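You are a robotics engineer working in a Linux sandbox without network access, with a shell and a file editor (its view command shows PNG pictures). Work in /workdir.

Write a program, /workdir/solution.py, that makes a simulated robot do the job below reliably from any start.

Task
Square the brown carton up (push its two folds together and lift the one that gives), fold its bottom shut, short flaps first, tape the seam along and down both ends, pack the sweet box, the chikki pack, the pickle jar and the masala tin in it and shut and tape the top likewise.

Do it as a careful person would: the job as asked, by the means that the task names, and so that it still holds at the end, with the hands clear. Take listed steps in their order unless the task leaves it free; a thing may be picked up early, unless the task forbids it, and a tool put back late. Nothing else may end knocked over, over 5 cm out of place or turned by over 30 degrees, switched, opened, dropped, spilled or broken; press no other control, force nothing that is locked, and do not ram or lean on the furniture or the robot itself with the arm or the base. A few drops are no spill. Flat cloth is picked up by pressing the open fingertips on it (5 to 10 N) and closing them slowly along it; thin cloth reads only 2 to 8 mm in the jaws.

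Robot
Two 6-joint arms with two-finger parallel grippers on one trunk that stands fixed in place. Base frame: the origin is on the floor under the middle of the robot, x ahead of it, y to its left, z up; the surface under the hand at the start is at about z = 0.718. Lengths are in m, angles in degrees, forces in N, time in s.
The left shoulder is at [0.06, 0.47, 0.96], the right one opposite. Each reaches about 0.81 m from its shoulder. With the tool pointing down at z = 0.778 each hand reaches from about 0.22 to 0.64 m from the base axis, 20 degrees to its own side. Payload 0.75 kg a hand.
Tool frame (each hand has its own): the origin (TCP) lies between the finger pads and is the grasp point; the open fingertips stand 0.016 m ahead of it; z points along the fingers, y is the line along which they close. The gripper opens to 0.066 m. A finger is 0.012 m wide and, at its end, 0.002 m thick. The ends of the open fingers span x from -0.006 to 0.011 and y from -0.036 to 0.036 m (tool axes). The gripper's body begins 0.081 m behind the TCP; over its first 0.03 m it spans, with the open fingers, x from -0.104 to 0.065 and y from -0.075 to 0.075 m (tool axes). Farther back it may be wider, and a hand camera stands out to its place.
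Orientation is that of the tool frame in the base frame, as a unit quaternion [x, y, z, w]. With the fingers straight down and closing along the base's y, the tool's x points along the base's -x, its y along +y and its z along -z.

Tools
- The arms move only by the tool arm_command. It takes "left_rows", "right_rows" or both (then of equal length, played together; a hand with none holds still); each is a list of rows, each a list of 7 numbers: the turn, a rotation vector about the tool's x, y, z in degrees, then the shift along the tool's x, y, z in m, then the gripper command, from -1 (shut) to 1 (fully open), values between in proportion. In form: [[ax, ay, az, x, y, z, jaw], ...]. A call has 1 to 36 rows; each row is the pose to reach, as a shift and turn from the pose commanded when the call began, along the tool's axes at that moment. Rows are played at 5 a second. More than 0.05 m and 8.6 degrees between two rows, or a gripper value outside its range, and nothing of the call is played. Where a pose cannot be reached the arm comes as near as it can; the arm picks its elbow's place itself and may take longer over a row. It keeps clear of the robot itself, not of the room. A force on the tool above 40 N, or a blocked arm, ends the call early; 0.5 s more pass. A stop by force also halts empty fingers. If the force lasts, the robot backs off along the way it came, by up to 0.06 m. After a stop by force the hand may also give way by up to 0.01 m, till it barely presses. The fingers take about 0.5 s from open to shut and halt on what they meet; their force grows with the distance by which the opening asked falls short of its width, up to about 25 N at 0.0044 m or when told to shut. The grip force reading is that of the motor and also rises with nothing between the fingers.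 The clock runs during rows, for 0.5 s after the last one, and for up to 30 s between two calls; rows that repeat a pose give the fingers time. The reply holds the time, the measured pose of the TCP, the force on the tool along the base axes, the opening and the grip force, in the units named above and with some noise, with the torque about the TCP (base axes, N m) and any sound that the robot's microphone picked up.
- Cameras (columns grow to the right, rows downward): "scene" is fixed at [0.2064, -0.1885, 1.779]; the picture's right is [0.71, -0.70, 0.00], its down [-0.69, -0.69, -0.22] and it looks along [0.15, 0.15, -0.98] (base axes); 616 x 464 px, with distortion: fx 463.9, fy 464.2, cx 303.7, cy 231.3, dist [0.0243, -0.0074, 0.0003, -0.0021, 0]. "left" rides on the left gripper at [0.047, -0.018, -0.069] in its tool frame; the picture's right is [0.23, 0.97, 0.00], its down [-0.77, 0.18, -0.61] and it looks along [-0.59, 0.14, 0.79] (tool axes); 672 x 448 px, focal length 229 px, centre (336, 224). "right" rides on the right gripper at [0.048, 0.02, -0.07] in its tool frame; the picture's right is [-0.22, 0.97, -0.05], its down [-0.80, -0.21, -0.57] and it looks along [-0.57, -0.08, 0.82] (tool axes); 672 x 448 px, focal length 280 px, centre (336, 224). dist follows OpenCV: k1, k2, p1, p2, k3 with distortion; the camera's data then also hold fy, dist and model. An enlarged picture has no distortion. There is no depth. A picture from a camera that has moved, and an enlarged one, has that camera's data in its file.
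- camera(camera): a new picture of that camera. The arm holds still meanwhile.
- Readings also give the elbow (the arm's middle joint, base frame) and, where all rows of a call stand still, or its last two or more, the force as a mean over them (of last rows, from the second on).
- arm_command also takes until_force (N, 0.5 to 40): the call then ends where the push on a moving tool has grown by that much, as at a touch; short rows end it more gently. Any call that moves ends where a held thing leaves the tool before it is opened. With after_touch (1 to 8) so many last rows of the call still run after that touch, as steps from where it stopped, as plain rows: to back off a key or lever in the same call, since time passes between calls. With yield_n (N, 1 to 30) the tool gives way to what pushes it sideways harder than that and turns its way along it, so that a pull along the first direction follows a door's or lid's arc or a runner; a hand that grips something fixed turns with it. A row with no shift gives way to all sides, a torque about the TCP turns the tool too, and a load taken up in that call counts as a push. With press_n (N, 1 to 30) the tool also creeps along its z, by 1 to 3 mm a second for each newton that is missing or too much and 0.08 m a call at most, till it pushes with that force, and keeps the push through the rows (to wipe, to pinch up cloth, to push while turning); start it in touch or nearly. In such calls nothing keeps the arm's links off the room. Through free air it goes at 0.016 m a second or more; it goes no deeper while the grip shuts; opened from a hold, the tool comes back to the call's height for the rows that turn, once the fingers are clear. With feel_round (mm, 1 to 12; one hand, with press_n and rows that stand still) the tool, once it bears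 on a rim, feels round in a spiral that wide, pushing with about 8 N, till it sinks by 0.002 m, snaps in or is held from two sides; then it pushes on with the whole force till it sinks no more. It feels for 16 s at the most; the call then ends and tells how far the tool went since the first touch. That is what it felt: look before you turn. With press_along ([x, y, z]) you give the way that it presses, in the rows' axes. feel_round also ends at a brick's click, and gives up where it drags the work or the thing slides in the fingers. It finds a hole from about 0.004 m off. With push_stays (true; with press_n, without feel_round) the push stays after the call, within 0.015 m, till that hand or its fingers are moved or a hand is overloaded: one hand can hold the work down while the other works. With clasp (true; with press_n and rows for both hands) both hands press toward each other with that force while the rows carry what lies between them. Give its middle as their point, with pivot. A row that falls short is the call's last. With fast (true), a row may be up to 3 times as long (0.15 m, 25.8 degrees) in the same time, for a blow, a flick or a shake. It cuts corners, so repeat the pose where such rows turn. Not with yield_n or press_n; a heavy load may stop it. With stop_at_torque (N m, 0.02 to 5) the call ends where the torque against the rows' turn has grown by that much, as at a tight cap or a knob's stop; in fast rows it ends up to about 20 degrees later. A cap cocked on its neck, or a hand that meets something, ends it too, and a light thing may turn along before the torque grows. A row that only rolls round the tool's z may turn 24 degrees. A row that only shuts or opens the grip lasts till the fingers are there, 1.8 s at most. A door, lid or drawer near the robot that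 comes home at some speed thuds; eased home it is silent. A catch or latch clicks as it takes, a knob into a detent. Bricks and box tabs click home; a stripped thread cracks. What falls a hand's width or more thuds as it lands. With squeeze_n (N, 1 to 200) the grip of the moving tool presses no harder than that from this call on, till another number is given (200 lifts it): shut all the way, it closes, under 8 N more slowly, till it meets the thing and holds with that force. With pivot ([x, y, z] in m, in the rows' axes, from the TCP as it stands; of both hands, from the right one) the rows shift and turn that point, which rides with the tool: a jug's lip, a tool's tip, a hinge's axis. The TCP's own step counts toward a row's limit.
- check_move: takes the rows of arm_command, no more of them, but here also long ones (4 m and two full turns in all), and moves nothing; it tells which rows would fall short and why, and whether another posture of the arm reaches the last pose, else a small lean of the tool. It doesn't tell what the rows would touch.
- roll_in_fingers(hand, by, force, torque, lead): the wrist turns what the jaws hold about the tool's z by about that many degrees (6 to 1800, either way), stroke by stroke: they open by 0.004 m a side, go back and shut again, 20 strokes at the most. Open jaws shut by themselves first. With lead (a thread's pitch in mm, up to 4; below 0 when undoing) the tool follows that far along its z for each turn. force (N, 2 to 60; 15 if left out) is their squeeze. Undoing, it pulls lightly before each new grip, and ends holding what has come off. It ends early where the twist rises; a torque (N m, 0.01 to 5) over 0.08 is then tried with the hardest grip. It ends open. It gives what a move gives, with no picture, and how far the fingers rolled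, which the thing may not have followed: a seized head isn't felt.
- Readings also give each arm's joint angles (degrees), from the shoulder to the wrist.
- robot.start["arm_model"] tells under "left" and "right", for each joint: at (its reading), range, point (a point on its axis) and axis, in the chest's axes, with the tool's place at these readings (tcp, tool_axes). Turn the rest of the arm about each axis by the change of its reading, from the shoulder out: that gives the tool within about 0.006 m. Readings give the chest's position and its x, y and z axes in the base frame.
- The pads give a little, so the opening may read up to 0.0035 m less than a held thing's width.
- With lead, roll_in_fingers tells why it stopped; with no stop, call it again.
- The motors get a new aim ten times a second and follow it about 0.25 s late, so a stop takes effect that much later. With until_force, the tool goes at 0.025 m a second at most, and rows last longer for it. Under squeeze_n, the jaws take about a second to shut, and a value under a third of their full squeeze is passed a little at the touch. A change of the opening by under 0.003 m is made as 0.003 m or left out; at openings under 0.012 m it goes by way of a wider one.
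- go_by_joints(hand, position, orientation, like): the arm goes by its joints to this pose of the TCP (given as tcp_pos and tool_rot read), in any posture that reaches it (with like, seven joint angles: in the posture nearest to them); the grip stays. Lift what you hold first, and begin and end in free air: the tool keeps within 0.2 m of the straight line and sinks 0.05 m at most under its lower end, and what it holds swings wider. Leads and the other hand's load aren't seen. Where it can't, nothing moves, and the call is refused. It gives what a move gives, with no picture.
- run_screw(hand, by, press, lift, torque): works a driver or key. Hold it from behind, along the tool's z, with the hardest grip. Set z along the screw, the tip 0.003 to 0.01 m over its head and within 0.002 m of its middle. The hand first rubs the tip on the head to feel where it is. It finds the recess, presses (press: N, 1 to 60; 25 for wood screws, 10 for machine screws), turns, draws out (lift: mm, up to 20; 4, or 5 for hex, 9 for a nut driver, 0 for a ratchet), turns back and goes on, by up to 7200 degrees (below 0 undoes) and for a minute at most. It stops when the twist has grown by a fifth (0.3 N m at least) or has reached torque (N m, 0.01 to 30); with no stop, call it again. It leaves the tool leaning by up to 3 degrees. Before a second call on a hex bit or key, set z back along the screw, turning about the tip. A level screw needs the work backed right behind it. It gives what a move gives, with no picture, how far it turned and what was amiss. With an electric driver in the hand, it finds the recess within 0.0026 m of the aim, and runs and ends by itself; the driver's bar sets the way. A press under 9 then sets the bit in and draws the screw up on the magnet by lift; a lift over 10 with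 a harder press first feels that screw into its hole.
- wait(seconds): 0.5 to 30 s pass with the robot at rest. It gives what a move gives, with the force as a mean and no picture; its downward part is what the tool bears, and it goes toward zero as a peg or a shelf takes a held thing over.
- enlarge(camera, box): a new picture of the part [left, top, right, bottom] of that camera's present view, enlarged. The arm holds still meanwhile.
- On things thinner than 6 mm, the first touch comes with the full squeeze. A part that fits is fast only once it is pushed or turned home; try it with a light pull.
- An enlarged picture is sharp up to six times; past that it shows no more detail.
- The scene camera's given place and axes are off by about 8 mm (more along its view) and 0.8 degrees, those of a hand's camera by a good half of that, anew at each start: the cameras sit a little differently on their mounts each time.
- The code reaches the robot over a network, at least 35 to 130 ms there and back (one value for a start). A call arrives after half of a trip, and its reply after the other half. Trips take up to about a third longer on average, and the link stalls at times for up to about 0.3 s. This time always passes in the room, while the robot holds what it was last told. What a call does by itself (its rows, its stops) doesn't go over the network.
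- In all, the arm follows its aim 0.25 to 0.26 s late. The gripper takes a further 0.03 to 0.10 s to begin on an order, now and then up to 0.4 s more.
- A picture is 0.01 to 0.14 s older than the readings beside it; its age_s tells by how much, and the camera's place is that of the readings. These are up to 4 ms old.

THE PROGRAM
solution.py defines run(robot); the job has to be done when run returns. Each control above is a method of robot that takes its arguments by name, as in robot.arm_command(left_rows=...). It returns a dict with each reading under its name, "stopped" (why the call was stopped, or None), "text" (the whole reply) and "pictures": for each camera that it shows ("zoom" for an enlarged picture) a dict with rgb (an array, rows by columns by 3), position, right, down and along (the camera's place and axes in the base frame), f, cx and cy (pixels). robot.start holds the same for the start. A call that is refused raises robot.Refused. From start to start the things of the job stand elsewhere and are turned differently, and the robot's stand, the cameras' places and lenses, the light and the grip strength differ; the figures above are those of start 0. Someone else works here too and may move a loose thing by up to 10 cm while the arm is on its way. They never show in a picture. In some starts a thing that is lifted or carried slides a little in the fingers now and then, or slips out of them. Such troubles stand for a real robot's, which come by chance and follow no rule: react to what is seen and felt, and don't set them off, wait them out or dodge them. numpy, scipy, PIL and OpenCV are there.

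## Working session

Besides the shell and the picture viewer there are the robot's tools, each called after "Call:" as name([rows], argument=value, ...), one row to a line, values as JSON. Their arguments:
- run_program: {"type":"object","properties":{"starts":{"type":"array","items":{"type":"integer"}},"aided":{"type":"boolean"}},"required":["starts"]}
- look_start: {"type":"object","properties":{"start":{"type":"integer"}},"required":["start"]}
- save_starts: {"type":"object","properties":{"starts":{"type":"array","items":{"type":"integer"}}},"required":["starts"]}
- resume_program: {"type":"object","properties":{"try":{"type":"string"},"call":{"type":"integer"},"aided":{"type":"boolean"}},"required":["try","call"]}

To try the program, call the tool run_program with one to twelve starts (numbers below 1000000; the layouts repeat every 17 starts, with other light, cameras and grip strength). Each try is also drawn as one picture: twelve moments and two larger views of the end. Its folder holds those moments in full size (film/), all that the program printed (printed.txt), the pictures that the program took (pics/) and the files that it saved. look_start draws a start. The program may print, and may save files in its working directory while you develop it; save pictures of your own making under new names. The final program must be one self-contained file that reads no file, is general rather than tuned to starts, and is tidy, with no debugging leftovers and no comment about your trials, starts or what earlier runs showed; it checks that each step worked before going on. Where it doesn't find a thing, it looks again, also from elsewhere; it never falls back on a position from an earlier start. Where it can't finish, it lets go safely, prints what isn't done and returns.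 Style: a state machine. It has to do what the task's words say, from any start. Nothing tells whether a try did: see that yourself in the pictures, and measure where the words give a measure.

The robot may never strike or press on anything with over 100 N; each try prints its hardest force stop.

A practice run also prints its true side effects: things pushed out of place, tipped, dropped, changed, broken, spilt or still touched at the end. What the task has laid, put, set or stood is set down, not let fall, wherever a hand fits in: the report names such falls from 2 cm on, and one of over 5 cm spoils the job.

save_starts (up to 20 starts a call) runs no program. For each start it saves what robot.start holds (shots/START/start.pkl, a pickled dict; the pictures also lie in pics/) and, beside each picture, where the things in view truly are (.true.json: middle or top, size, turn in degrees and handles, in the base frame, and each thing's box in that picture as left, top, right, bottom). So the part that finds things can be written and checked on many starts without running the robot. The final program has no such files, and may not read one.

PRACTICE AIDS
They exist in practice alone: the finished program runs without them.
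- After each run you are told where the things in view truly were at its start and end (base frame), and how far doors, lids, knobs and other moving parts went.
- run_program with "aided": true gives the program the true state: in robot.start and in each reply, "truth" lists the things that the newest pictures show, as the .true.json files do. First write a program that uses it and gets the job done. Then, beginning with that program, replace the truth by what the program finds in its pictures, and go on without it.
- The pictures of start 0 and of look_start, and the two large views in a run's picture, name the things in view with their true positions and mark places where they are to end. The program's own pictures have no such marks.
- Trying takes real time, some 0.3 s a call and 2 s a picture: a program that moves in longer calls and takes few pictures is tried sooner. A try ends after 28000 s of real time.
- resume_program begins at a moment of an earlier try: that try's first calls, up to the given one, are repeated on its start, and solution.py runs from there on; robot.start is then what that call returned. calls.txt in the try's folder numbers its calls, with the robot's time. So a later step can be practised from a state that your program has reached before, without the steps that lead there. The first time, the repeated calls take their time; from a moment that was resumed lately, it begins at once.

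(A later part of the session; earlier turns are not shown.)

Call:
run_program(starts=[0,1,36,3,4,5,6,25,9,10,11,12], aided=true)

```text
start 0: the program ran to its end; ended at 145 s after 76 calls; force stops 0; side effects: none; picture: runs/064_start0/film.png
truly, at the start (base frame, m): brown carton middle [0.401, -0.122, 0.72], turned -69.0 degrees; sweet box middle [0.518, 0.155, 0.736], turned -78.0 degrees; brown carton inside top [0.354, -0.14, 0.797], turned -69.0 degrees; chikki pack middle [0.378, 0.119, 0.732], turned -90.0 degrees; pickle jar middle [0.363, 0.251, 0.749], turned 76.0 degrees; masala tin middle [0.449, 0.25, 0.742], turned -1.0 degrees; brown carton left top flap middle [0.473, -0.058, 0.727], turned to 0.0 degrees (shut 90.0, open 0.0); brown carton left bottom flap middle [0.304, -0.121, 0.727], turned to 0.0 degrees (shut 90.0, open 0.0); brown carton left wall middle [0.388, -0.09, 0.727], turned to 2.0 degrees (shut 90.0, open 0.0); brown carton front bottom flap middle [0.313, -0.155, 0.72], turned to 0.0 degrees (shut 90.0, open 0.0); brown carton front top flap middle [0.489, -0.089, 0.72], turned to 0.0 degrees (shut 90.0, open 0.0); brown carton back bottom flap middle [0.366, -0.296, 0.729], turned to 0.0 degrees (shut 90.0, open 0.0); brown carton back wall middle [0.454, -0.263, 0.729], turned to 178.0 degrees (shut 90.0, open 0.0)
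truly, at the end (base frame, m): sweet box middle [0.518, 0.155, 0.736], turned -78.0 degrees; brown carton inside top [0.354, -0.14, 0.797], turned -69.0 degrees; chikki pack middle [0.378, 0.119, 0.732], turned -90.0 degrees; pickle jar middle [0.363, 0.251, 0.749], turned 76.0 degrees; masala tin middle [0.449, 0.25, 0.742], turned -1.0 degrees; red tape gun middle [0.397, -0.629, 0.747], turned -61.0 degrees; brown carton back bottom flap middle [0.366, -0.296, 0.729], turned to 0.0 degrees (shut 90.0, open 0.0); brown carton back wall middle [0.454, -0.263, 0.729], turned to 178.0 degrees (shut 90.0, open 0.0)
truly, parts that move: brown carton left top flap turns from 90 (shut) to 0 (open) degrees: 0 at the start, 0 to 0 on the way, 0 at the end; brown carton left bottom flap turns from 90 (shut) to 0 (open) degrees: 0 at the start, 0 to 0 on the way, 0 at the end; brown carton left wall turns from 90 (shut) to 0 (open) degrees: 2 at the start, 2 to 2 on the way, 2 at the end; brown carton front bottom flap turns from 90 (shut) to 0 (open) degrees: 0 at the start, 0 to 0 on the way, 0 at the end; brown carton front top flap turns from 90 (shut) to 0 (open) degrees: 0 at the start, 0 to 0 on the way, 0 at the end; brown carton back bottom flap turns from 90 (shut) to 0 (open) degrees: 0 at the start, 0 to 0 on the way, 0 at the end; brown carton back wall turns from 90 (shut) to 0 (open) degrees: 178 at the start, 178 to 178 on the way, 178 at the end; brown carton back top flap turns from 90 (shut) to 0 (open) degrees: 0 at the start, 0 to 0 on the way, 0 at the end

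start 1: the program ran to its end; ended at 162 s after 77 calls; force stops 0; side effects: none; picture: runs/064_start1/film.png
truly, at the start (base frame, m): brown carton middle [0.385, -0.137, 0.714], turned -73.0 degrees; sweet box middle [0.473, 0.232, 0.731], turned -130.0 degrees; brown carton inside top [0.337, -0.151, 0.791], turned -73.0 degrees; chikki pack middle [0.352, 0.102, 0.726], turned 86.0 degrees; pickle jar middle [0.338, 0.236, 0.741], turned 166.0 degrees; masala tin middle [0.51, 0.071, 0.734], turned -53.0 degrees; brown carton left wall middle [0.374, -0.103, 0.721], turned to 2.0 degrees (shut 90.0, open 0.0); brown carton back wall middle [0.428, -0.28, 0.723], turned to 178.0 degrees (shut 90.0, open 0.0); brown carton front bottom flap middle [0.295, -0.164, 0.714], turned to 0.0 degrees (shut 90.0, open 0.0); brown carton left bottom flap middle [0.288, -0.129, 0.721], turned to 0.0 degrees (shut 90.0, open 0.0); brown carton back bottom flap middle [0.339, -0.307, 0.723], turned to 0.0 degrees (shut 90.0, open 0.0); brown carton left top flap middle [0.46, -0.077, 0.721], turned to 0.0 degrees (shut 90.0, open 0.0); brown carton front top flap middle [0.474, -0.109, 0.714], turned to 0.0 degrees (shut 90.0, open 0.0); brown carton back top flap middle [0.518, -0.252, 0.723], turned to 0.0 degrees (shut 90.0, open 0.0); red tape gun middle [0.523, -0.462, 0.742], turned 29.0 degrees
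truly, at the end (base frame, m): brown carton middle [0.385, -0.137, 0.714], turned -73.0 degrees; sweet box middle [0.473, 0.232, 0.731], turned -130.0 degrees; brown carton inside top [0.337, -0.151, 0.791], turned -73.0 degrees; chikki pack middle [0.352, 0.102, 0.726], turned 86.0 degrees; pickle jar middle [0.338, 0.236, 0.741], turned 166.0 degrees; masala tin middle [0.51, 0.071, 0.734], turned -53.0 degrees; red tape gun middle [0.523, -0.462, 0.742], turned 29.0 degrees; brown carton right wall middle [0.439, -0.314, 0.717], turned to 2.0 degrees (shut 90.0, open 0.0); brown carton back wall middle [0.428, -0.28, 0.723], turned to 178.0 degrees (shut 90.0, open 0.0); brown carton right bottom flap middle [0.353, -0.34, 0.717], turned to -0.0 degrees (shut 90.0, open 0.0); brown carton back top flap middle [0.518, -0.252, 0.723], turned to 0.0 degrees (shut 90.0, open 0.0); brown carton back bottom flap middle [0.339, -0.307, 0.723], turned to 0.0 degrees (shut 90.0, open 0.0); brown carton front top flap middle [0.474, -0.109, 0.714], turned to 0.0 degrees (shut 90.0, open 0.0); brown carton front bottom flap middle [0.295, -0.164, 0.714], turned to 0.0 degrees (shut 90.0, open 0.0); leaflet middle [0.806, -0.211, 0.845], turned -85.0 degrees; brown carton left wall middle [0.374, -0.103, 0.721], turned to 2.0 degrees (shut 90.0, open 0.0)
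truly, parts that move: brown carton left wall turns from 90 (shut) to 0 (open) degrees: 2 at the start, 2 to 2 on the way, 2 at the end; brown carton back wall turns from 90 (shut) to 0 (open) degrees: 178 at the start, 178 to 178 on the way, 178 at the end; brown carton front bottom flap turns from 90 (shut) to 0 (open) degrees: 0 at the start, 0 to 0 on the way, 0 at the end; brown carton left bottom flap turns from 90 (shut) to 0 (open) degrees: 0 at the start, 0 to 0 on the way, 0 at the end; brown carton back bottom flap turns from 90 (shut) to 0 (open) degrees: 0 at the start, 0 to 0 on the way, 0 at the end; brown carton left top flap turns from 90 (shut) to 0 (open) degrees: 0 at the start, 0 to 0 on the way, 0 at the end; brown carton front top flap turns from 90 (shut) to 0 (open) degrees: 0 at the start, 0 to 0 on the way, 0 at the end; brown carton back top flap turns from 90 (shut) to 0 (open) degrees: 0 at the start, 0 to 0 on the way, 0 at the end

start 36: the program ran to its end; ended at 164 s after 78 calls; force stops 0; side effects: none; picture: runs/064_start36/film.png
truly, at the start (base frame, m): brown carton middle [0.467, -0.07, 0.713], turned -84.0 degrees; sweet box middle [0.398, 0.142, 0.728], turned 170.0 degrees; brown carton inside top [0.418, -0.075, 0.79], turned -84.0 degrees; chikki pack middle [0.403, 0.253, 0.725], turned 167.0 degrees; pickle jar middle [0.271, 0.347, 0.74], turned 69.0 degrees; masala tin middle [0.287, 0.13, 0.734], turned -77.0 degrees; brown carton left bottom flap middle [0.374, -0.044, 0.719], turned to 0.0 degrees (shut 90.0, open 0.0); brown carton front bottom flap middle [0.374, -0.079, 0.713], turned to 0.0 degrees (shut 90.0, open 0.0); brown carton left wall middle [0.464, -0.035, 0.719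], turned to 2.0 degrees (shut 90.0, open 0.0); brown carton back bottom flap middle [0.388, -0.229, 0.722], turned to 0.0 degrees (shut 90.0, open 0.0); brown carton back wall middle [0.482, -0.22, 0.722], turned to 178.0 degrees (shut 90.0, open 0.0); brown carton left top flap middle [0.553, -0.027, 0.719], turned to 0.0 degrees (shut 90.0, open 0.0); brown carton front top flap middle [0.561, -0.061, 0.713], turned to 0.0 degrees (shut 90.0, open 0.0); brown carton back top flap middle [0.575, -0.21, 0.722], turned to 0.0 degrees (shut 90.0, open 0.0)
truly, at the end (base frame, m): sweet box middle [0.398, 0.142, 0.728], turned 170.0 degrees; brown carton inside top [0.418, -0.075, 0.79], turned -84.0 degrees; chikki pack middle [0.403, 0.253, 0.725], turned 167.0 degrees; pickle jar middle [0.271, 0.347, 0.74], turned 69.0 degrees; masala tin middle [0.287, 0.13, 0.734], turned -77.0 degrees; red tape gun middle [0.501, -0.437, 0.74], turned 9.0 degrees; brown carton back wall middle [0.482, -0.22, 0.722], turned to 178.0 degrees (shut 90.0, open 0.0); brown carton back bottom flap middle [0.388, -0.229, 0.722], turned to 0.0 degrees (shut 90.0, open 0.0); brown carton back top flap middle [0.575, -0.21, 0.722], turned to 0.0 degrees (shut 90.0, open 0.0); brown carton front bottom flap middle [0.374, -0.079, 0.713], turned to 0.0 degrees (shut 90.0, open 0.0); brown carton front top flap middle [0.561, -0.061, 0.713], turned to 0.0 degrees (shut 90.0, open 0.0); brown carton left wall middle [0.464, -0.035, 0.719], turned to 2.0 degrees (shut 90.0, open 0.0); brown carton left bottom flap middle [0.374, -0.044, 0.719], turned to 0.0 degrees (shut 90.0, open 0.0); brown carton left top flap middle [0.553, -0.027, 0.719], turned to 0.0 degrees (shut 90.0, open 0.0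)
truly, parts that move: brown carton left bottom flap turns from 90 (shut) to 0 (open) degrees: 0 at the start, 0 to 0 on the way, 0 at the end; brown carton front bottom flap turns from 90 (shut) to 0 (open) degrees: 0 at the start, 0 to 0 on the way, 0 at the end; brown carton left wall turns from 90 (shut) to 0 (open) degrees: 2 at the start, 2 to 2 on the way, 2 at the end; brown carton back bottom flap turns from 90 (shut) to 0 (open) degrees: 0 at the start, 0 to 0 on the way, 0 at the end; brown carton back wall turns from 90 (shut) to 0 (open) degrees: 178 at the start, 178 to 178 on the way, 178 at the end; brown carton left top flap turns from 90 (shut) to 0 (open) degrees: 0 at the start, 0 to 0 on the way, 0 at the end; brown carton front top flap turns from 90 (shut) to 0 (open) degrees: 0 at the start, 0 to 0 on the way, 0 at the end; brown carton back top flap turns from 90 (shut) to 0 (open) degrees: 0 at the start, 0 to 0 on the way, 0 at the end

start 3: the program ran to its end; ended at 159 s after 77 calls; force stops 0; side effects: none; picture: runs/064_start3/film.png
truly, at the start (base frame, m): brown carton middle [0.3, -0.236, 0.719], turned -107.0 degrees; sweet box middle [0.39, 0.087, 0.735], turned 22.0 degrees; brown carton inside top [0.253, -0.221, 0.796], turned -107.0 degrees; chikki pack middle [0.502, 0.004, 0.73], turned -170.0 degrees; pickle jar middle [0.365, 0.273, 0.746], turned 153.0 degrees; masala tin middle [0.415, -0.011, 0.741], turned 92.0 degrees; brown carton back top flap middle [0.345, -0.407, 0.728], turned to 0.0 degrees (shut 90.0, open 0.0); brown carton front top flap middle [0.39, -0.264, 0.719], turned to 0.0 degrees (shut 90.0, open 0.0); brown carton left top flap middle [0.396, -0.229, 0.726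], turned to 0.0 degrees (shut 90.0, open 0.0); brown carton back wall middle [0.255, -0.379, 0.728], turned to 178.0 degrees (shut 90.0, open 0.0); red tape gun middle [0.34, -0.58, 0.746], turned 1.0 degrees; brown carton left wall middle [0.31, -0.202, 0.726], turned to 2.0 degrees (shut 90.0, open 0.0); leaflet middle [0.7, -0.212, 0.85], turned -100.0 degrees; brown carton left bottom flap middle [0.224, -0.176, 0.726], turned to 0.0 degrees (shut 90.0, open 0.0); brown carton back bottom flap middle [0.166, -0.351, 0.728], turned to 0.0 degrees (shut 90.0, open 0.0); brown carton front bottom flap middle [0.21, -0.208, 0.719], turned to 0.0 degrees (shut 90.0, open 0.0)
truly, at the end (base frame, m): brown carton middle [0.3, -0.236, 0.719], turned -107.0 degrees; sweet box middle [0.39, 0.087, 0.735], turned 22.0 degrees; brown carton inside top [0.253, -0.221, 0.796], turned -107.0 degrees; chikki pack middle [0.502, 0.004, 0.73], turned -170.0 degrees; pickle jar middle [0.365, 0.273, 0.746], turned 153.0 degrees; masala tin middle [0.415, -0.011, 0.741], turned 92.0 degrees; red tape gun middle [0.34, -0.58, 0.746], turned 1.0 degrees; brown carton right top flap middle [0.331, -0.439, 0.722], turned to -0.0 degrees (shut 90.0, open 0.0); brown carton back top flap middle [0.345, -0.407, 0.728], turned to 0.0 degrees (shut 90.0, open 0.0); brown carton right wall middle [0.245, -0.413, 0.722], turned to 2.0 degrees (shut 90.0, open 0.0); brown carton back wall middle [0.255, -0.379, 0.728], turned to 178.0 degrees (shut 90.0, open 0.0); brown carton back bottom flap middle [0.166, -0.351, 0.728], turned to 0.0 degrees (shut 90.0, open 0.0); brown carton front top flap middle [0.39, -0.264, 0.719], turned to 0.0 degrees (shut 90.0, open 0.0); brown carton left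 top flap middle [0.396, -0.229, 0.726], turned to 0.0 degrees (shut 90.0, open 0.0)
truly, parts that move: brown carton back top flap turns from 90 (shut) to 0 (open) degrees: 0 at the start, 0 to 0 on the way, 0 at the end; brown carton front top flap turns from 90 (shut) to 0 (open) degrees: 0 at the start, 0 to 0 on the way, 0 at the end; brown carton left top flap turns from 90 (shut) to 0 (open) degrees: 0 at the start, 0 to 0 on the way, 0 at the end; brown carton back wall turns from 90 (shut) to 0 (open) degrees: 178 at the start, 178 to 178 on the way, 178 at the end; brown carton left wall turns from 90 (shut) to 0 (open) degrees: 2 at the start, 2 to 2 on the way, 2 at the end; brown carton left bottom flap turns from 90 (shut) to 0 (open) degrees: 0 at the start, 0 to 0 on the way, 0 at the end; brown carton back bottom flap turns from 90 (shut) to 0 (open) degrees: 0 at the start, 0 to 0 on the way, 0 at the end; brown carton front bottom flap turns from 90 (shut) to 0 (open) degrees: 0 at the start, 0 to 0 on the way, 0 at the end

start 4: the program ran to its end; ended at 153 s after 76 calls; force stops 0; side effects: none; picture: runs/064_start4/film.png
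truly, at the start (base frame, m): brown carton middle [0.377, -0.106, 0.727], turned -77.0 degrees; sweet box middle [0.362, 0.311, 0.744], turned 5.0 degrees; brown carton inside top [0.329, -0.117, 0.804], turned -77.0 degrees; chikki pack middle [0.6, 0.039, 0.74], turned -174.0 degrees; pickle jar middle [0.492, 0.088, 0.753], turned -27.0 degrees; masala tin middle [0.369, 0.166, 0.748], turned 18.0 degrees; brown carton left bottom flap middle [0.282, -0.093, 0.734], turned to 0.0 degrees (shut 90.0, open 0.0); brown carton front bottom flap middle [0.286, -0.128, 0.727], turned to 0.0 degrees (shut 90.0, open 0.0); brown carton left wall middle [0.369, -0.072, 0.734], turned to 2.0 degrees (shut 90.0, open 0.0); brown carton back bottom flap middle [0.321, -0.273, 0.737], turned to 0.0 degrees (shut 90.0, open 0.0); brown carton back wall middle [0.412, -0.252, 0.737], turned to 178.0 degrees (shut 90.0, open 0.0); brown carton left top flap middle [0.457, -0.051, 0.734], turned to 0.0 degrees (shut 90.0, open 0.0); brown carton front top flap middle [0.469, -0.084, 0.727], turned to 0.0 degrees (shut 90.0, open 0.0); brown carton back top flap middle [0.503, -0.23, 0.737], turned to 0.0 degrees (shut 90.0, open 0.0); red tape gun middle [0.398, -0.477, 0.755], turned 2.0 degrees
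truly, at the end (base frame, m): brown carton middle [0.377, -0.106, 0.727], turned -77.0 degrees; sweet box middle [0.362, 0.311, 0.744], turned 5.0 degrees; brown carton inside top [0.329, -0.117, 0.804], turned -77.0 degrees; chikki pack middle [0.6, 0.039, 0.74], turned -174.0 degrees; pickle jar middle [0.492, 0.088, 0.753], turned -27.0 degrees; masala tin middle [0.369, 0.166, 0.748], turned 18.0 degrees; red tape gun middle [0.398, -0.477, 0.755], turned 2.0 degrees; brown carton right wall middle [0.42, -0.286, 0.73], turned to 2.0 degrees (shut 90.0, open 0.0); brown carton right bottom flap middle [0.333, -0.307, 0.73], turned to -0.0 degrees (shut 90.0, open 0.0); brown carton back wall middle [0.412, -0.252, 0.737], turned to 178.0 degrees (shut 90.0, open 0.0); brown carton back bottom flap middle [0.321, -0.273, 0.737], turned to 0.0 degrees (shut 90.0, open 0.0); brown carton back top flap middle [0.503, -0.23, 0.737], turned to 0.0 degrees (shut 90.0, open 0.0); brown carton front bottom flap middle [0.286, -0.128, 0.727], turned to 0.0 degrees (shut 90.0, open 0.0); brown carton front top flap middle [0.469, -0.084, 0.727], turned to 0.0 degrees (shut 90.0, open 0.0); brown carton left wall middle [0.369, -0.072, 0.734], turned to 2.0 degrees (shut 90.0, open 0.0); brown carton left bottom flap middle [0.282, -0.093, 0.734], turned to 0.0 degrees (shut 90.0, open 0.0)
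truly, parts that move: brown carton left bottom flap turns from 90 (shut) to 0 (open) degrees: 0 at the start, 0 to 0 on the way, 0 at the end; brown carton front bottom flap turns from 90 (shut) to 0 (open) degrees: 0 at the start, 0 to 0 on the way, 0 at the end; brown carton left wall turns from 90 (shut) to 0 (open) degrees: 2 at the start, 2 to 2 on the way, 2 at the end; brown carton back bottom flap turns from 90 (shut) to 0 (open) degrees: 0 at the start, 0 to 0 on the way, 0 at the end; brown carton back wall turns from 90 (shut) to 0 (open) degrees: 178 at the start, 178 to 178 on the way, 178 at the end; brown carton left top flap turns from 90 (shut) to 0 (open) degrees: 0 at the start, 0 to 0 on the way, 0 at the end; brown carton front top flap turns from 90 (shut) to 0 (open) degrees: 0 at the start, 0 to 0 on the way, 0 at the end; brown carton back top flap turns from 90 (shut) to 0 (open) degrees: 0 at the start, 0 to 0 on the way, 0 at the end

start 5: the program ran to its end; ended at 147 s after 76 calls; force stops 0; side effects: none; picture: runs/064_start5/film.png
truly, at the start (base frame, m): brown carton middle [0.377, -0.126, 0.717], turned -77.0 degrees; sweet box middle [0.444, 0.126, 0.733], turned 107.0 degrees; brown carton inside top [0.329, -0.137, 0.793], turned -77.0 degrees; chikki pack middle [0.574, 0.098, 0.729], turned 116.0 degrees; pickle jar middle [0.302, 0.115, 0.745], turned 120.0 degrees; masala tin middle [0.286, 0.281, 0.737], turned -172.0 degrees; brown carton back wall middle [0.41, -0.272, 0.726], turned to 178.0 degrees (shut 90.0, open 0.0); brown carton back top flap middle [0.502, -0.252, 0.726], turned to 0.0 degrees (shut 90.0, open 0.0); brown carton back bottom flap middle [0.319, -0.293, 0.726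], turned to 0.0 degrees (shut 90.0, open 0.0); brown carton front top flap middle [0.469, -0.105, 0.717], turned to 0.0 degrees (shut 90.0, open 0.0); brown carton left wall middle [0.37, -0.092, 0.723], turned to 2.0 degrees (shut 90.0, open 0.0); brown carton front bottom flap middle [0.286, -0.146, 0.717], turned to 0.0 degrees (shut 90.0, open 0.0); brown carton left top flap middle [0.458, -0.072, 0.723], turned to 0.0 degrees (shut 90.0, open 0.0); brown carton left bottom flap middle [0.282, -0.111, 0.723], turned to 0.0 degrees (shut 90.0, open 0.0); red tape gun middle [0.583, -0.428, 0.744], turned 55.0 degrees
truly, at the end (base frame, m): brown carton middle [0.377, -0.126, 0.717], turned -77.0 degrees; sweet box middle [0.444, 0.126, 0.733], turned 107.0 degrees; brown carton inside top [0.329, -0.137, 0.793], turned -77.0 degrees; chikki pack middle [0.574, 0.098, 0.729], turned 116.0 degrees; pickle jar middle [0.302, 0.115, 0.745], turned 120.0 degrees; masala tin middle [0.286, 0.281, 0.737], turned -172.0 degrees; brown carton back top flap middle [0.502, -0.252, 0.726], turned to 0.0 degrees (shut 90.0, open 0.0); red tape gun middle [0.583, -0.428, 0.744], turned 55.0 degrees; brown carton back wall middle [0.41, -0.272, 0.726], turned to 178.0 degrees (shut 90.0, open 0.0); brown carton back bottom flap middle [0.319, -0.293, 0.726], turned to 0.0 degrees (shut 90.0, open 0.0); brown carton front top flap middle [0.469, -0.105, 0.717], turned to 0.0 degrees (shut 90.0, open 0.0); brown carton left top flap middle [0.458, -0.072, 0.723], turned to 0.0 degrees (shut 90.0, open 0.0); brown carton left wall middle [0.37, -0.092, 0.723], turned to 2.0 degrees (shut 90.0, open 0.0); brown carton front bottom flap middle [0.286, -0.146, 0.717], turned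 to 0.0 degrees (shut 90.0, open 0.0); brown carton left bottom flap middle [0.282, -0.111, 0.723], turned to 0.0 degrees (shut 90.0, open 0.0); leaflet middle [0.843, -0.038, 0.848], turned -87.0 degrees
truly, parts that move: brown carton back wall turns from 90 (shut) to 0 (open) degrees: 178 at the start, 178 to 178 on the way, 178 at the end; brown carton back top flap turns from 90 (shut) to 0 (open) degrees: 0 at the start, 0 to 0 on the way, 0 at the end; brown carton back bottom flap turns from 90 (shut) to 0 (open) degrees: 0 at the start, 0 to 0 on the way, 0 at the end; brown carton front top flap turns from 90 (shut) to 0 (open) degrees: 0 at the start, 0 to 0 on the way, 0 at the end; brown carton left wall turns from 90 (shut) to 0 (open) degrees: 2 at the start, 2 to 2 on the way, 2 at the end; brown carton front bottom flap turns from 90 (shut) to 0 (open) degrees: 0 at the start, 0 to 0 on the way, 0 at the end; brown carton left top flap turns from 90 (shut) to 0 (open) degrees: 0 at the start, 0 to 0 on the way, 0 at the end; brown carton left bottom flap turns from 90 (shut) to 0 (open) degrees: 0 at the start, 0 to 0 on the way, 0 at the end

start 6: the program ran to its end; ended at 155 s after 77 calls; force stops 0; side effects: none; picture: runs/064_start6/film.png
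truly, at the start (base frame, m): brown carton middle [0.367, -0.234, 0.715], turned -87.0 degrees; sweet box middle [0.343, 0.214, 0.732], turned 165.0 degrees; brown carton inside top [0.317, -0.236, 0.792], turned -87.0 degrees; chikki pack middle [0.452, -0.001, 0.729], turned -155.0 degrees; pickle jar middle [0.335, 0.06, 0.744], turned 174.0 degrees; masala tin middle [0.316, -0.046, 0.738], turned 146.0 degrees; brown carton back wall middle [0.375, -0.383, 0.724], turned to 178.0 degrees (shut 90.0, open 0.0); brown carton back bottom flap middle [0.281, -0.389, 0.724], turned to 0.0 degrees (shut 90.0, open 0.0); brown carton left wall middle [0.365, -0.199, 0.722], turned to 2.0 degrees (shut 90.0, open 0.0); brown carton front bottom flap middle [0.273, -0.239, 0.715], turned to 0.0 degrees (shut 90.0, open 0.0); brown carton left bottom flap middle [0.275, -0.204, 0.722], turned to 0.0 degrees (shut 90.0, open 0.0); brown carton left top flap middle [0.454, -0.194, 0.722], turned to 0.0 degrees (shut 90.0, open 0.0); brown carton back top flap middle [0.469, -0.378, 0.724], turned to 0.0 degrees (shut 90.0, open 0.0); brown carton front top flap middle [0.46, -0.228, 0.715], turned to 0.0 degrees (shut 90.0, open 0.0); leaflet middle [0.686, -0.353, 0.846], turned -100.0 degrees; red tape gun middle [0.32, -0.668, 0.742], turned 67.0 degrees
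truly, at the end (base frame, m): brown carton middle [0.367, -0.234, 0.715], turned -87.0 degrees; sweet box middle [0.343, 0.214, 0.732], turned 165.0 degrees; brown carton inside top [0.317, -0.236, 0.792], turned -87.0 degrees; chikki pack middle [0.452, -0.001, 0.729], turned -155.0 degrees; pickle jar middle [0.335, 0.06, 0.744], turned 174.0 degrees; masala tin middle [0.316, -0.046, 0.738], turned 146.0 degrees; red tape gun middle [0.32, -0.668, 0.742], turned 67.0 degrees; brown carton right wall middle [0.377, -0.419, 0.718], turned to 2.0 degrees (shut 90.0, open 0.0); brown carton right bottom flap middle [0.287, -0.423, 0.718], turned to -0.0 degrees (shut 90.0, open 0.0); brown carton right top flap middle [0.467, -0.413, 0.718], turned to -0.0 degrees (shut 90.0, open 0.0); brown carton back wall middle [0.375, -0.383, 0.724], turned to 178.0 degrees (shut 90.0, open 0.0); brown carton back bottom flap middle [0.281, -0.389, 0.724], turned to 0.0 degrees (shut 90.0, open 0.0); brown carton back top flap middle [0.469, -0.378, 0.724], turned to 0.0 degrees (shut 90.0, open 0.0)
truly, parts that move: brown carton back wall turns from 90 (shut) to 0 (open) degrees: 178 at the start, 178 to 178 on the way, 178 at the end; brown carton back bottom flap turns from 90 (shut) to 0 (open) degrees: 0 at the start, 0 to 0 on the way, 0 at the end; brown carton left wall turns from 90 (shut) to 0 (open) degrees: 2 at the start, 2 to 2 on the way, 2 at the end; brown carton front bottom flap turns from 90 (shut) to 0 (open) degrees: 0 at the start, 0 to 0 on the way, 0 at the end; brown carton left bottom flap turns from 90 (shut) to 0 (open) degrees: 0 at the start, 0 to 0 on the way, 0 at the end; brown carton left top flap turns from 90 (shut) to 0 (open) degrees: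 0 at the start, 0 to 0 on the way, 0 at the end; brown carton back top flap turns from 90 (shut) to 0 (open) degrees: 0 at the start, 0 to 0 on the way, 0 at the end; brown carton front top flap turns from 90 (shut) to 0 (open) degrees: 0 at the start, 0 to 0 on the way, 0 at the end

start 25: the program ran to its end; ended at 166 s after 76 calls; force stops 0; side effects: none; picture: runs/064_start25/film.png
truly, at the start (base frame, m): brown carton middle [0.489, -0.191, 0.724], turned -106.0 degrees; sweet box middle [0.403, 0.234, 0.741], turned -42.0 degrees; brown carton inside top [0.441, -0.178, 0.801], turned -106.0 degrees; chikki pack middle [0.501, 0.071, 0.736], turned -10.0 degrees; pickle jar middle [0.513, -0.029, 0.753], turned -113.0 degrees; masala tin middle [0.311, 0.059, 0.744], turned -114.0 degrees; brown carton back wall middle [0.448, -0.336, 0.733], turned to 178.0 degrees (shut 90.0, open 0.0); brown carton back bottom flap middle [0.358, -0.31, 0.733], turned to 0.0 degrees (shut 90.0, open 0.0); brown carton back top flap middle [0.539, -0.361, 0.733], turned to 0.0 degrees (shut 90.0, open 0.0); brown carton left wall middle [0.499, -0.158, 0.731], turned to 2.0 degrees (shut 90.0, open 0.0); brown carton front bottom flap middle [0.399, -0.166, 0.724], turned to 0.0 degrees (shut 90.0, open 0.0); brown carton front top flap middle [0.579, -0.217, 0.724], turned to 0.0 degrees (shut 90.0, open 0.0); brown carton left bottom flap middle [0.412, -0.133, 0.731], turned to 0.0 degrees (shut 90.0, open 0.0); brown carton left top flap middle [0.585, -0.182, 0.731], turned to 0.0 degrees (shut 90.0, open 0.0); leaflet middle [0.78, -0.219, 0.855], turned -104.0 degrees; red tape gun middle [0.487, -0.589, 0.751], turned -1.0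 degrees
truly, at the end (base frame, m): brown carton middle [0.489, -0.191, 0.724], turned -106.0 degrees; sweet box middle [0.403, 0.234, 0.741], turned -42.0 degrees; brown carton inside top [0.441, -0.178, 0.801], turned -106.0 degrees; chikki pack middle [0.501, 0.071, 0.736], turned -10.0 degrees; pickle jar middle [0.513, -0.029, 0.753], turned -113.0 degrees; masala tin middle [0.311, 0.059, 0.744], turned -114.0 degrees; red tape gun middle [0.487, -0.589, 0.751], turned -1.0 degrees; brown carton back top flap middle [0.539, -0.361, 0.733], turned to 0.0 degrees (shut 90.0, open 0.0); brown carton back wall middle [0.448, -0.336, 0.733], turned to 178.0 degrees (shut 90.0, open 0.0); brown carton back bottom flap middle [0.358, -0.31, 0.733], turned to 0.0 degrees (shut 90.0, open 0.0); brown carton front top flap middle [0.579, -0.217, 0.724], turned to 0.0 degrees (shut 90.0, open 0.0)
truly, parts that move: brown carton back wall turns from 90 (shut) to 0 (open) degrees: 178 at the start, 178 to 178 on the way, 178 at the end; brown carton back bottom flap turns from 90 (shut) to 0 (open) degrees: 0 at the start, 0 to 0 on the way, 0 at the end; brown carton back top flap turns from 90 (shut) to 0 (open) degrees: 0 at the start, 0 to 0 on the way, 0 at the end; brown carton left wall turns from 90 (shut) to 0 (open) degrees: 2 at the start, 2 to 2 on the way, 2 at the end; brown carton front bottom flap turns from 90 (shut) to 0 (open) degrees: 0 at the start, 0 to 0 on the way, 0 at the end; brown carton front top flap turns from 90 (shut) to 0 (open) degrees: 0 at the start, 0 to 0 on the way, 0 at the end; brown carton left bottom flap turns from 90 (shut) to 0 (open) degrees: 0 at the start, 0 to 0 on the way, 0 at the end; brown carton left top flap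 turns from 90 (shut) to 0 (open) degrees: 0 at the start, 0 to 0 on the way, 0 at the end

start 9: the program ran to its end; ended at 156 s after 77 calls; force stops 0; side effects: none; picture: runs/064_start9/film.png
truly, at the start (base frame, m): brown carton middle [0.404, -0.128, 0.723], turned -53.0 degrees; sweet box middle [0.448, 0.233, 0.741], turned 128.0 degrees; brown carton inside top [0.364, -0.158, 0.8], turned -53.0 degrees; chikki pack middle [0.581, 0.071, 0.737], turned -64.0 degrees; pickle jar middle [0.313, 0.077, 0.748], turned 162.0 degrees; masala tin middle [0.342, 0.239, 0.746], turned -35.0 degrees; brown carton back bottom flap middle [0.419, -0.305, 0.733], turned to 0.0 degrees (shut 90.0, open 0.0); brown carton back wall middle [0.494, -0.248, 0.733], turned to 178.0 degrees (shut 90.0, open 0.0); brown carton front bottom flap middle [0.329, -0.185, 0.723], turned to 0.0 degrees (shut 90.0, open 0.0); brown carton back top flap middle [0.569, -0.191, 0.733], turned to 0.0 degrees (shut 90.0, open 0.0); brown carton left bottom flap middle [0.311, -0.155, 0.73], turned to 0.0 degrees (shut 90.0, open 0.0); brown carton left wall middle [0.382, -0.1, 0.73], turned to 2.0 degrees (shut 90.0, open 0.0); red tape gun middle [0.356, -0.467, 0.751], turned -58.0 degrees; brown carton front top flap middle [0.478, -0.072, 0.723], turned to 0.0 degrees (shut 90.0, open 0.0); brown carton left top flap middle [0.454, -0.046, 0.73], turned to 0.0 degrees (shut 90.0, open 0.0); leaflet middle [0.768, -0.317, 0.854], turned -102.0 degrees
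truly, at the end (base frame, m): brown carton middle [0.404, -0.128, 0.723], turned -53.0 degrees; sweet box middle [0.448, 0.233, 0.741], turned 128.0 degrees; brown carton inside top [0.364, -0.158, 0.8], turned -53.0 degrees; chikki pack middle [0.581, 0.071, 0.737], turned -64.0 degrees; pickle jar middle [0.313, 0.077, 0.748], turned 162.0 degrees; masala tin middle [0.342, 0.239, 0.746], turned -35.0 degrees; red tape gun middle [0.356, -0.467, 0.751], turned -58.0 degrees; brown carton right bottom flap middle [0.444, -0.33, 0.726], turned to -0.0 degrees (shut 90.0, open 0.0); brown carton back bottom flap middle [0.419, -0.305, 0.733], turned to 0.0 degrees (shut 90.0, open 0.0); brown carton right wall middle [0.515, -0.276, 0.726], turned to 2.0 degrees (shut 90.0, open 0.0); brown carton back wall middle [0.494, -0.248, 0.733], turned to 178.0 degrees (shut 90.0, open 0.0); brown carton front bottom flap middle [0.329, -0.185, 0.723], turned to 0.0 degrees (shut 90.0, open 0.0); brown carton back top flap middle [0.569, -0.191, 0.733], turned to 0.0 degrees (shut 90.0, open 0.0); brown carton left bottom flap middle [0.311, -0.155, 0.73], turned to 0.0 degrees (shut 90.0, open 0.0); leaflet middle [0.768, -0.317, 0.854], turned -102.0 degrees
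truly, parts that move: brown carton back bottom flap turns from 90 (shut) to 0 (open) degrees: 0 at the start, 0 to 0 on the way, 0 at the end; brown carton back wall turns from 90 (shut) to 0 (open) degrees: 178 at the start, 178 to 178 on the way, 178 at the end; brown carton front bottom flap turns from 90 (shut) to 0 (open) degrees: 0 at the start, 0 to 0 on the way, 0 at the end; brown carton back top flap turns from 90 (shut) to 0 (open) degrees: 0 at the start, 0 to 0 on the way, 0 at the end; brown carton left bottom flap turns from 90 (shut) to 0 (open) degrees: 0 at the start, 0 to 0 on the way, 0 at the end; brown carton left wall turns from 90 (shut) to 0 (open) degrees: 2 at the start, 2 to 2 on the way, 2 at the end; brown carton front top flap turns from 90 (shut) to 0 (open) degrees: 0 at the start, 0 to 0 on the way, 0 at the end; brown carton left top flap turns from 90 (shut) to 0 (open) degrees: 0 at the start, 0 to 0 on the way, 0 at the end

start 10: the program ran to its end; ended at 157 s after 77 calls; force stops 0; side effects: none; picture: runs/064_start10/film.png
truly, at the start (base frame, m): sweet box middle [0.659, 0.233, 0.744], turned 91.0 degrees; brown carton inside top [0.474, -0.138, 0.804], turned -139.0 degrees; chikki pack middle [0.377, 0.261, 0.74], turned -86.0 degrees; pickle jar middle [0.558, 0.279, 0.754], turned -74.0 degrees; masala tin middle [0.445, 0.036, 0.747], turned -119.0 degrees; brown carton back bottom flap middle [0.332, -0.203, 0.736], turned to 0.0 degrees (shut 90.0, open 0.0); brown carton front bottom flap middle [0.445, -0.105, 0.727], turned to 0.0 degrees (shut 90.0, open 0.0); brown carton left bottom flap middle [0.474, -0.085, 0.734], turned to 0.0 degrees (shut 90.0, open 0.0); brown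 carton back wall middle [0.393, -0.274, 0.736], turned to 178.0 degrees (shut 90.0, open 0.0); brown carton left wall middle [0.533, -0.153, 0.734], turned to 2.0 degrees (shut 90.0, open 0.0); brown carton back top flap middle [0.454, -0.345, 0.736], turned to 0.0 degrees (shut 90.0, open 0.0); brown carton front top flap middle [0.568, -0.247, 0.727], turned to 0.0 degrees (shut 90.0, open 0.0); brown carton left top flap middle [0.592, -0.221, 0.734], turned to 0.0 degrees (shut 90.0, open 0.0)
truly, at the end (base frame, m): brown carton middle [0.506, -0.176, 0.727], turned -139.0 degrees; sweet box middle [0.659, 0.233, 0.744], turned 91.0 degrees; brown carton inside top [0.474, -0.138, 0.804], turned -139.0 degrees; chikki pack middle [0.377, 0.261, 0.74], turned -86.0 degrees; pickle jar middle [0.558, 0.279, 0.754], turned -74.0 degrees; masala tin middle [0.445, 0.036, 0.747], turned -119.0 degrees; red tape gun middle [0.421, -0.465, 0.754], turned -15.0 degrees; brown carton right top flap middle [0.425, -0.365, 0.73], turned to -0.0 degrees (shut 90.0, open 0.0); brown carton back top flap middle [0.454, -0.345, 0.736], turned to 0.0 degrees (shut 90.0, open 0.0); brown carton right wall middle [0.366, -0.297, 0.73], turned to 2.0 degrees (shut 90.0, open 0.0); brown carton back wall middle [0.393, -0.274, 0.736], turned to 178.0 degrees (shut 90.0, open 0.0); brown carton front top flap middle [0.568, -0.247, 0.727], turned to 0.0 degrees (shut 90.0, open 0.0); brown carton left top flap middle [0.592, -0.221, 0.734], turned to 0.0 degrees (shut 90.0, open 0.0); leaflet middle [0.829, -0.381, 0.858], turned -93.0 degrees; brown carton back bottom flap middle [0.332, -0.203, 0.736], turned to 0.0 degrees (shut 90.0, open 0.0); brown carton left wall middle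 [0.533, -0.153, 0.734], turned to 2.0 degrees (shut 90.0, open 0.0)
truly, parts that move: brown carton back bottom flap turns from 90 (shut) to 0 (open) degrees: 0 at the start, 0 to 0 on the way, 0 at the end; brown carton front bottom flap turns from 90 (shut) to 0 (open) degrees: 0 at the start, 0 to 0 on the way, 0 at the end; brown carton left bottom flap turns from 90 (shut) to 0 (open) degrees: 0 at the start, 0 to 0 on the way, 0 at the end; brown carton back wall turns from 90 (shut) to 0 (open) degrees: 178 at the start, 178 to 178 on the way, 178 at the end; brown carton left wall turns from 90 (shut) to 0 (open) degrees: 2 at the start, 2 to 2 on the way, 2 at the end; brown carton back top flap turns from 90 (shut) to 0 (open) degrees: 0 at the start, 0 to 0 on the way, 0 at the end; brown carton front top flap turns from 90 (shut) to 0 (open) degrees: 0 at the start, 0 to 0 on the way, 0 at the end; brown carton left top flap turns from 90 (shut) to 0 (open) degrees: 0 at the start, 0 to 0 on the way, 0 at the end

start 11: the program ran to its end; ended at 148 s after 77 calls; force stops 0; side effects: none; picture: runs/064_start11/film.png
truly, at the start (base frame, m): sweet box middle [0.388, 0.322, 0.746], turned 62.0 degrees; brown carton inside top [0.296, -0.011, 0.805], turned -89.0 degrees; chikki pack middle [0.499, 0.245, 0.741], turned 127.0 degrees; pickle jar middle [0.375, 0.133, 0.756], turned -8.0 degrees; masala tin middle [0.283, 0.173, 0.75], turned -103.0 degrees; brown carton left bottom flap middle [0.255, 0.023, 0.735], turned to 0.0 degrees (shut 90.0, open 0.0); brown carton front bottom flap middle [0.252, -0.012, 0.728], turned to 0.0 degrees (shut 90.0, open 0.0); brown carton left wall middle [0.345, 0.025,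 0.735], turned to 2.0 degrees (shut 90.0, open 0.0); brown carton back bottom flap middle [0.255, -0.162, 0.737], turned to 0.0 degrees (shut 90.0, open 0.0); brown carton back wall middle [0.349, -0.16, 0.737], turned to 178.0 degrees (shut 90.0, open 0.0); brown carton left top flap middle [0.435, 0.027, 0.735], turned to 0.0 degrees (shut 90.0, open 0.0); brown carton front top flap middle [0.44, -0.008, 0.728], turned to 0.0 degrees (shut 90.0, open 0.0); brown carton back top flap middle [0.443, -0.158, 0.737], turned to 0.0 degrees (shut 90.0, open 0.0)
truly, at the end (base frame, m): brown carton middle [0.346, -0.01, 0.728], turned -89.0 degrees; sweet box middle [0.388, 0.322, 0.746], turned 62.0 degrees; brown carton inside top [0.296, -0.011, 0.805], turned -89.0 degrees; chikki pack middle [0.499, 0.245, 0.741], turned 127.0 degrees; pickle jar middle [0.375, 0.133, 0.756], turned -8.0 degrees; masala tin middle [0.283, 0.173, 0.75], turned -103.0 degrees; red tape gun middle [0.513, -0.402, 0.755], turned 52.0 degrees; brown carton back top flap middle [0.443, -0.158, 0.737], turned to 0.0 degrees (shut 90.0, open 0.0); brown carton back wall middle [0.349, -0.16, 0.737], turned to 178.0 degrees (shut 90.0, open 0.0); brown carton back bottom flap middle [0.255, -0.162, 0.737], turned to 0.0 degrees (shut 90.0, open 0.0); brown carton front top flap middle [0.44, -0.008, 0.728], turned to 0.0 degrees (shut 90.0, open 0.0)
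truly, parts that move: brown carton left bottom flap turns from 90 (shut) to 0 (open) degrees: 0 at the start, 0 to 0 on the way, 0 at the end; brown carton front bottom flap turns from 90 (shut) to 0 (open) degrees: 0 at the start, 0 to 0 on the way, 0 at the end; brown carton left wall turns from 90 (shut) to 0 (open) degrees: 2 at the start, 2 to 2 on the way, 2 at the end; brown carton back bottom flap turns from 90 (shut) to 0 (open) degrees: 0 at the start, 0 to 0 on the way, 0 at the end; brown carton back wall turns from 90 (shut) to 0 (open) degrees: 178 at the start, 178 to 178 on the way, 178 at the end; brown carton left top flap turns from 90 (shut) to 0 (open) degrees: 0 at the start, 0 to 0 on the way, 0 at the end; brown carton front top flap turns from 90 (shut) to 0 (open) degrees: 0 at the start, 0 to 0 on the way, 0 at the end; brown carton back top flap turns from 90 (shut) to 0 (open) degrees: 0 at the start, 0 to 0 on the way, 0 at the end

start 12: the program ran to its end; ended at 153 s after 77 calls; force stops 0; side effects: none; picture: runs/064_start12/film.png
truly, at the start (base frame, m): sweet box middle [0.495, 0.121, 0.747], turned 17.0 degrees; brown carton inside top [0.334, -0.133, 0.808], turned -38.0 degrees; chikki pack middle [0.457, 0.24, 0.743], turned 83.0 degrees; pickle jar middle [0.375, 0.214, 0.759], turned 87.0 degrees; masala tin middle [0.323, 0.075, 0.754], turned -172.0 degrees; brown carton back bottom flap middle [0.424, -0.261, 0.74], turned to 0.0 degrees (shut 90.0, open 0.0); brown carton front bottom flap middle [0.307, -0.168, 0.731], turned to 0.0 degrees (shut 90.0, open 0.0); brown carton left bottom flap middle [0.281, -0.143, 0.738], turned to 0.0 degrees (shut 90.0, open 0.0); brown carton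 back wall middle [0.482, -0.187, 0.74], turned to 178.0 degrees (shut 90.0, open 0.0); brown carton left wall middle [0.337, -0.073, 0.738], turned to 2.0 degrees (shut 90.0, open 0.0); brown carton back top flap middle [0.54, -0.113, 0.74], turned to 0.0 degrees (shut 90.0, open 0.0); brown carton front top flap middle [0.423, -0.021, 0.731], turned to 0.0 degrees (shut 90.0, open 0.0); brown carton left top flap middle [0.393, -0.002, 0.738], turned to 0.0 degrees (shut 90.0, open 0.0)
truly, at the end (base frame, m): brown carton middle [0.365, -0.094, 0.731], turned -38.0 degrees; sweet box middle [0.495, 0.121, 0.747], turned 17.0 degrees; brown carton inside top [0.334, -0.133, 0.808], turned -38.0 degrees; chikki pack middle [0.457, 0.24, 0.743], turned 83.0 degrees; pickle jar middle [0.375, 0.214, 0.759], turned 87.0 degrees; masala tin middle [0.323, 0.075, 0.754], turned -172.0 degrees; red tape gun middle [0.427, -0.56, 0.758], turned 20.0 degrees; brown carton back bottom flap middle [0.424, -0.261, 0.74], turned to 0.0 degrees (shut 90.0, open 0.0); brown carton back wall middle [0.482, -0.187, 0.74], turned to 178.0 degrees (shut 90.0, open 0.0); brown carton front bottom flap middle [0.307, -0.168, 0.731], turned to 0.0 degrees (shut 90.0, open 0.0); leaflet middle [0.772, -0.342, 0.862], turned -99.0 degrees
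truly, parts that move: brown carton back bottom flap turns from 90 (shut) to 0 (open) degrees: 0 at the start, 0 to 0 on the way, 0 at the end; brown carton front bottom flap turns from 90 (shut) to 0 (open) degrees: 0 at the start, 0 to 0 on the way, 0 at the end; brown carton left bottom flap turns from 90 (shut) to 0 (open) degrees: 0 at the start, 0 to 0 on the way, 0 at the end; brown carton back wall turns from 90 (shut) to 0 (open) degrees: 178 at the start, 178 to 178 on the way, 178 at the end; brown carton left wall turns from 90 (shut) to 0 (open) degrees: 2 at the start, 2 to 2 on the way, 2 at the end; brown carton back top flap turns from 90 (shut) to 0 (open) degrees: 0 at the start, 0 to 0 on the way, 0 at the end; brown carton front top flap turns from 90 (shut) to 0 (open) degrees: 0 at the start, 0 to 0 on the way, 0 at the end; brown carton left top flap turns from 90 (shut) to 0 (open) degrees: 0 at the start, 0 to 0 on the way, 0 at the end
```

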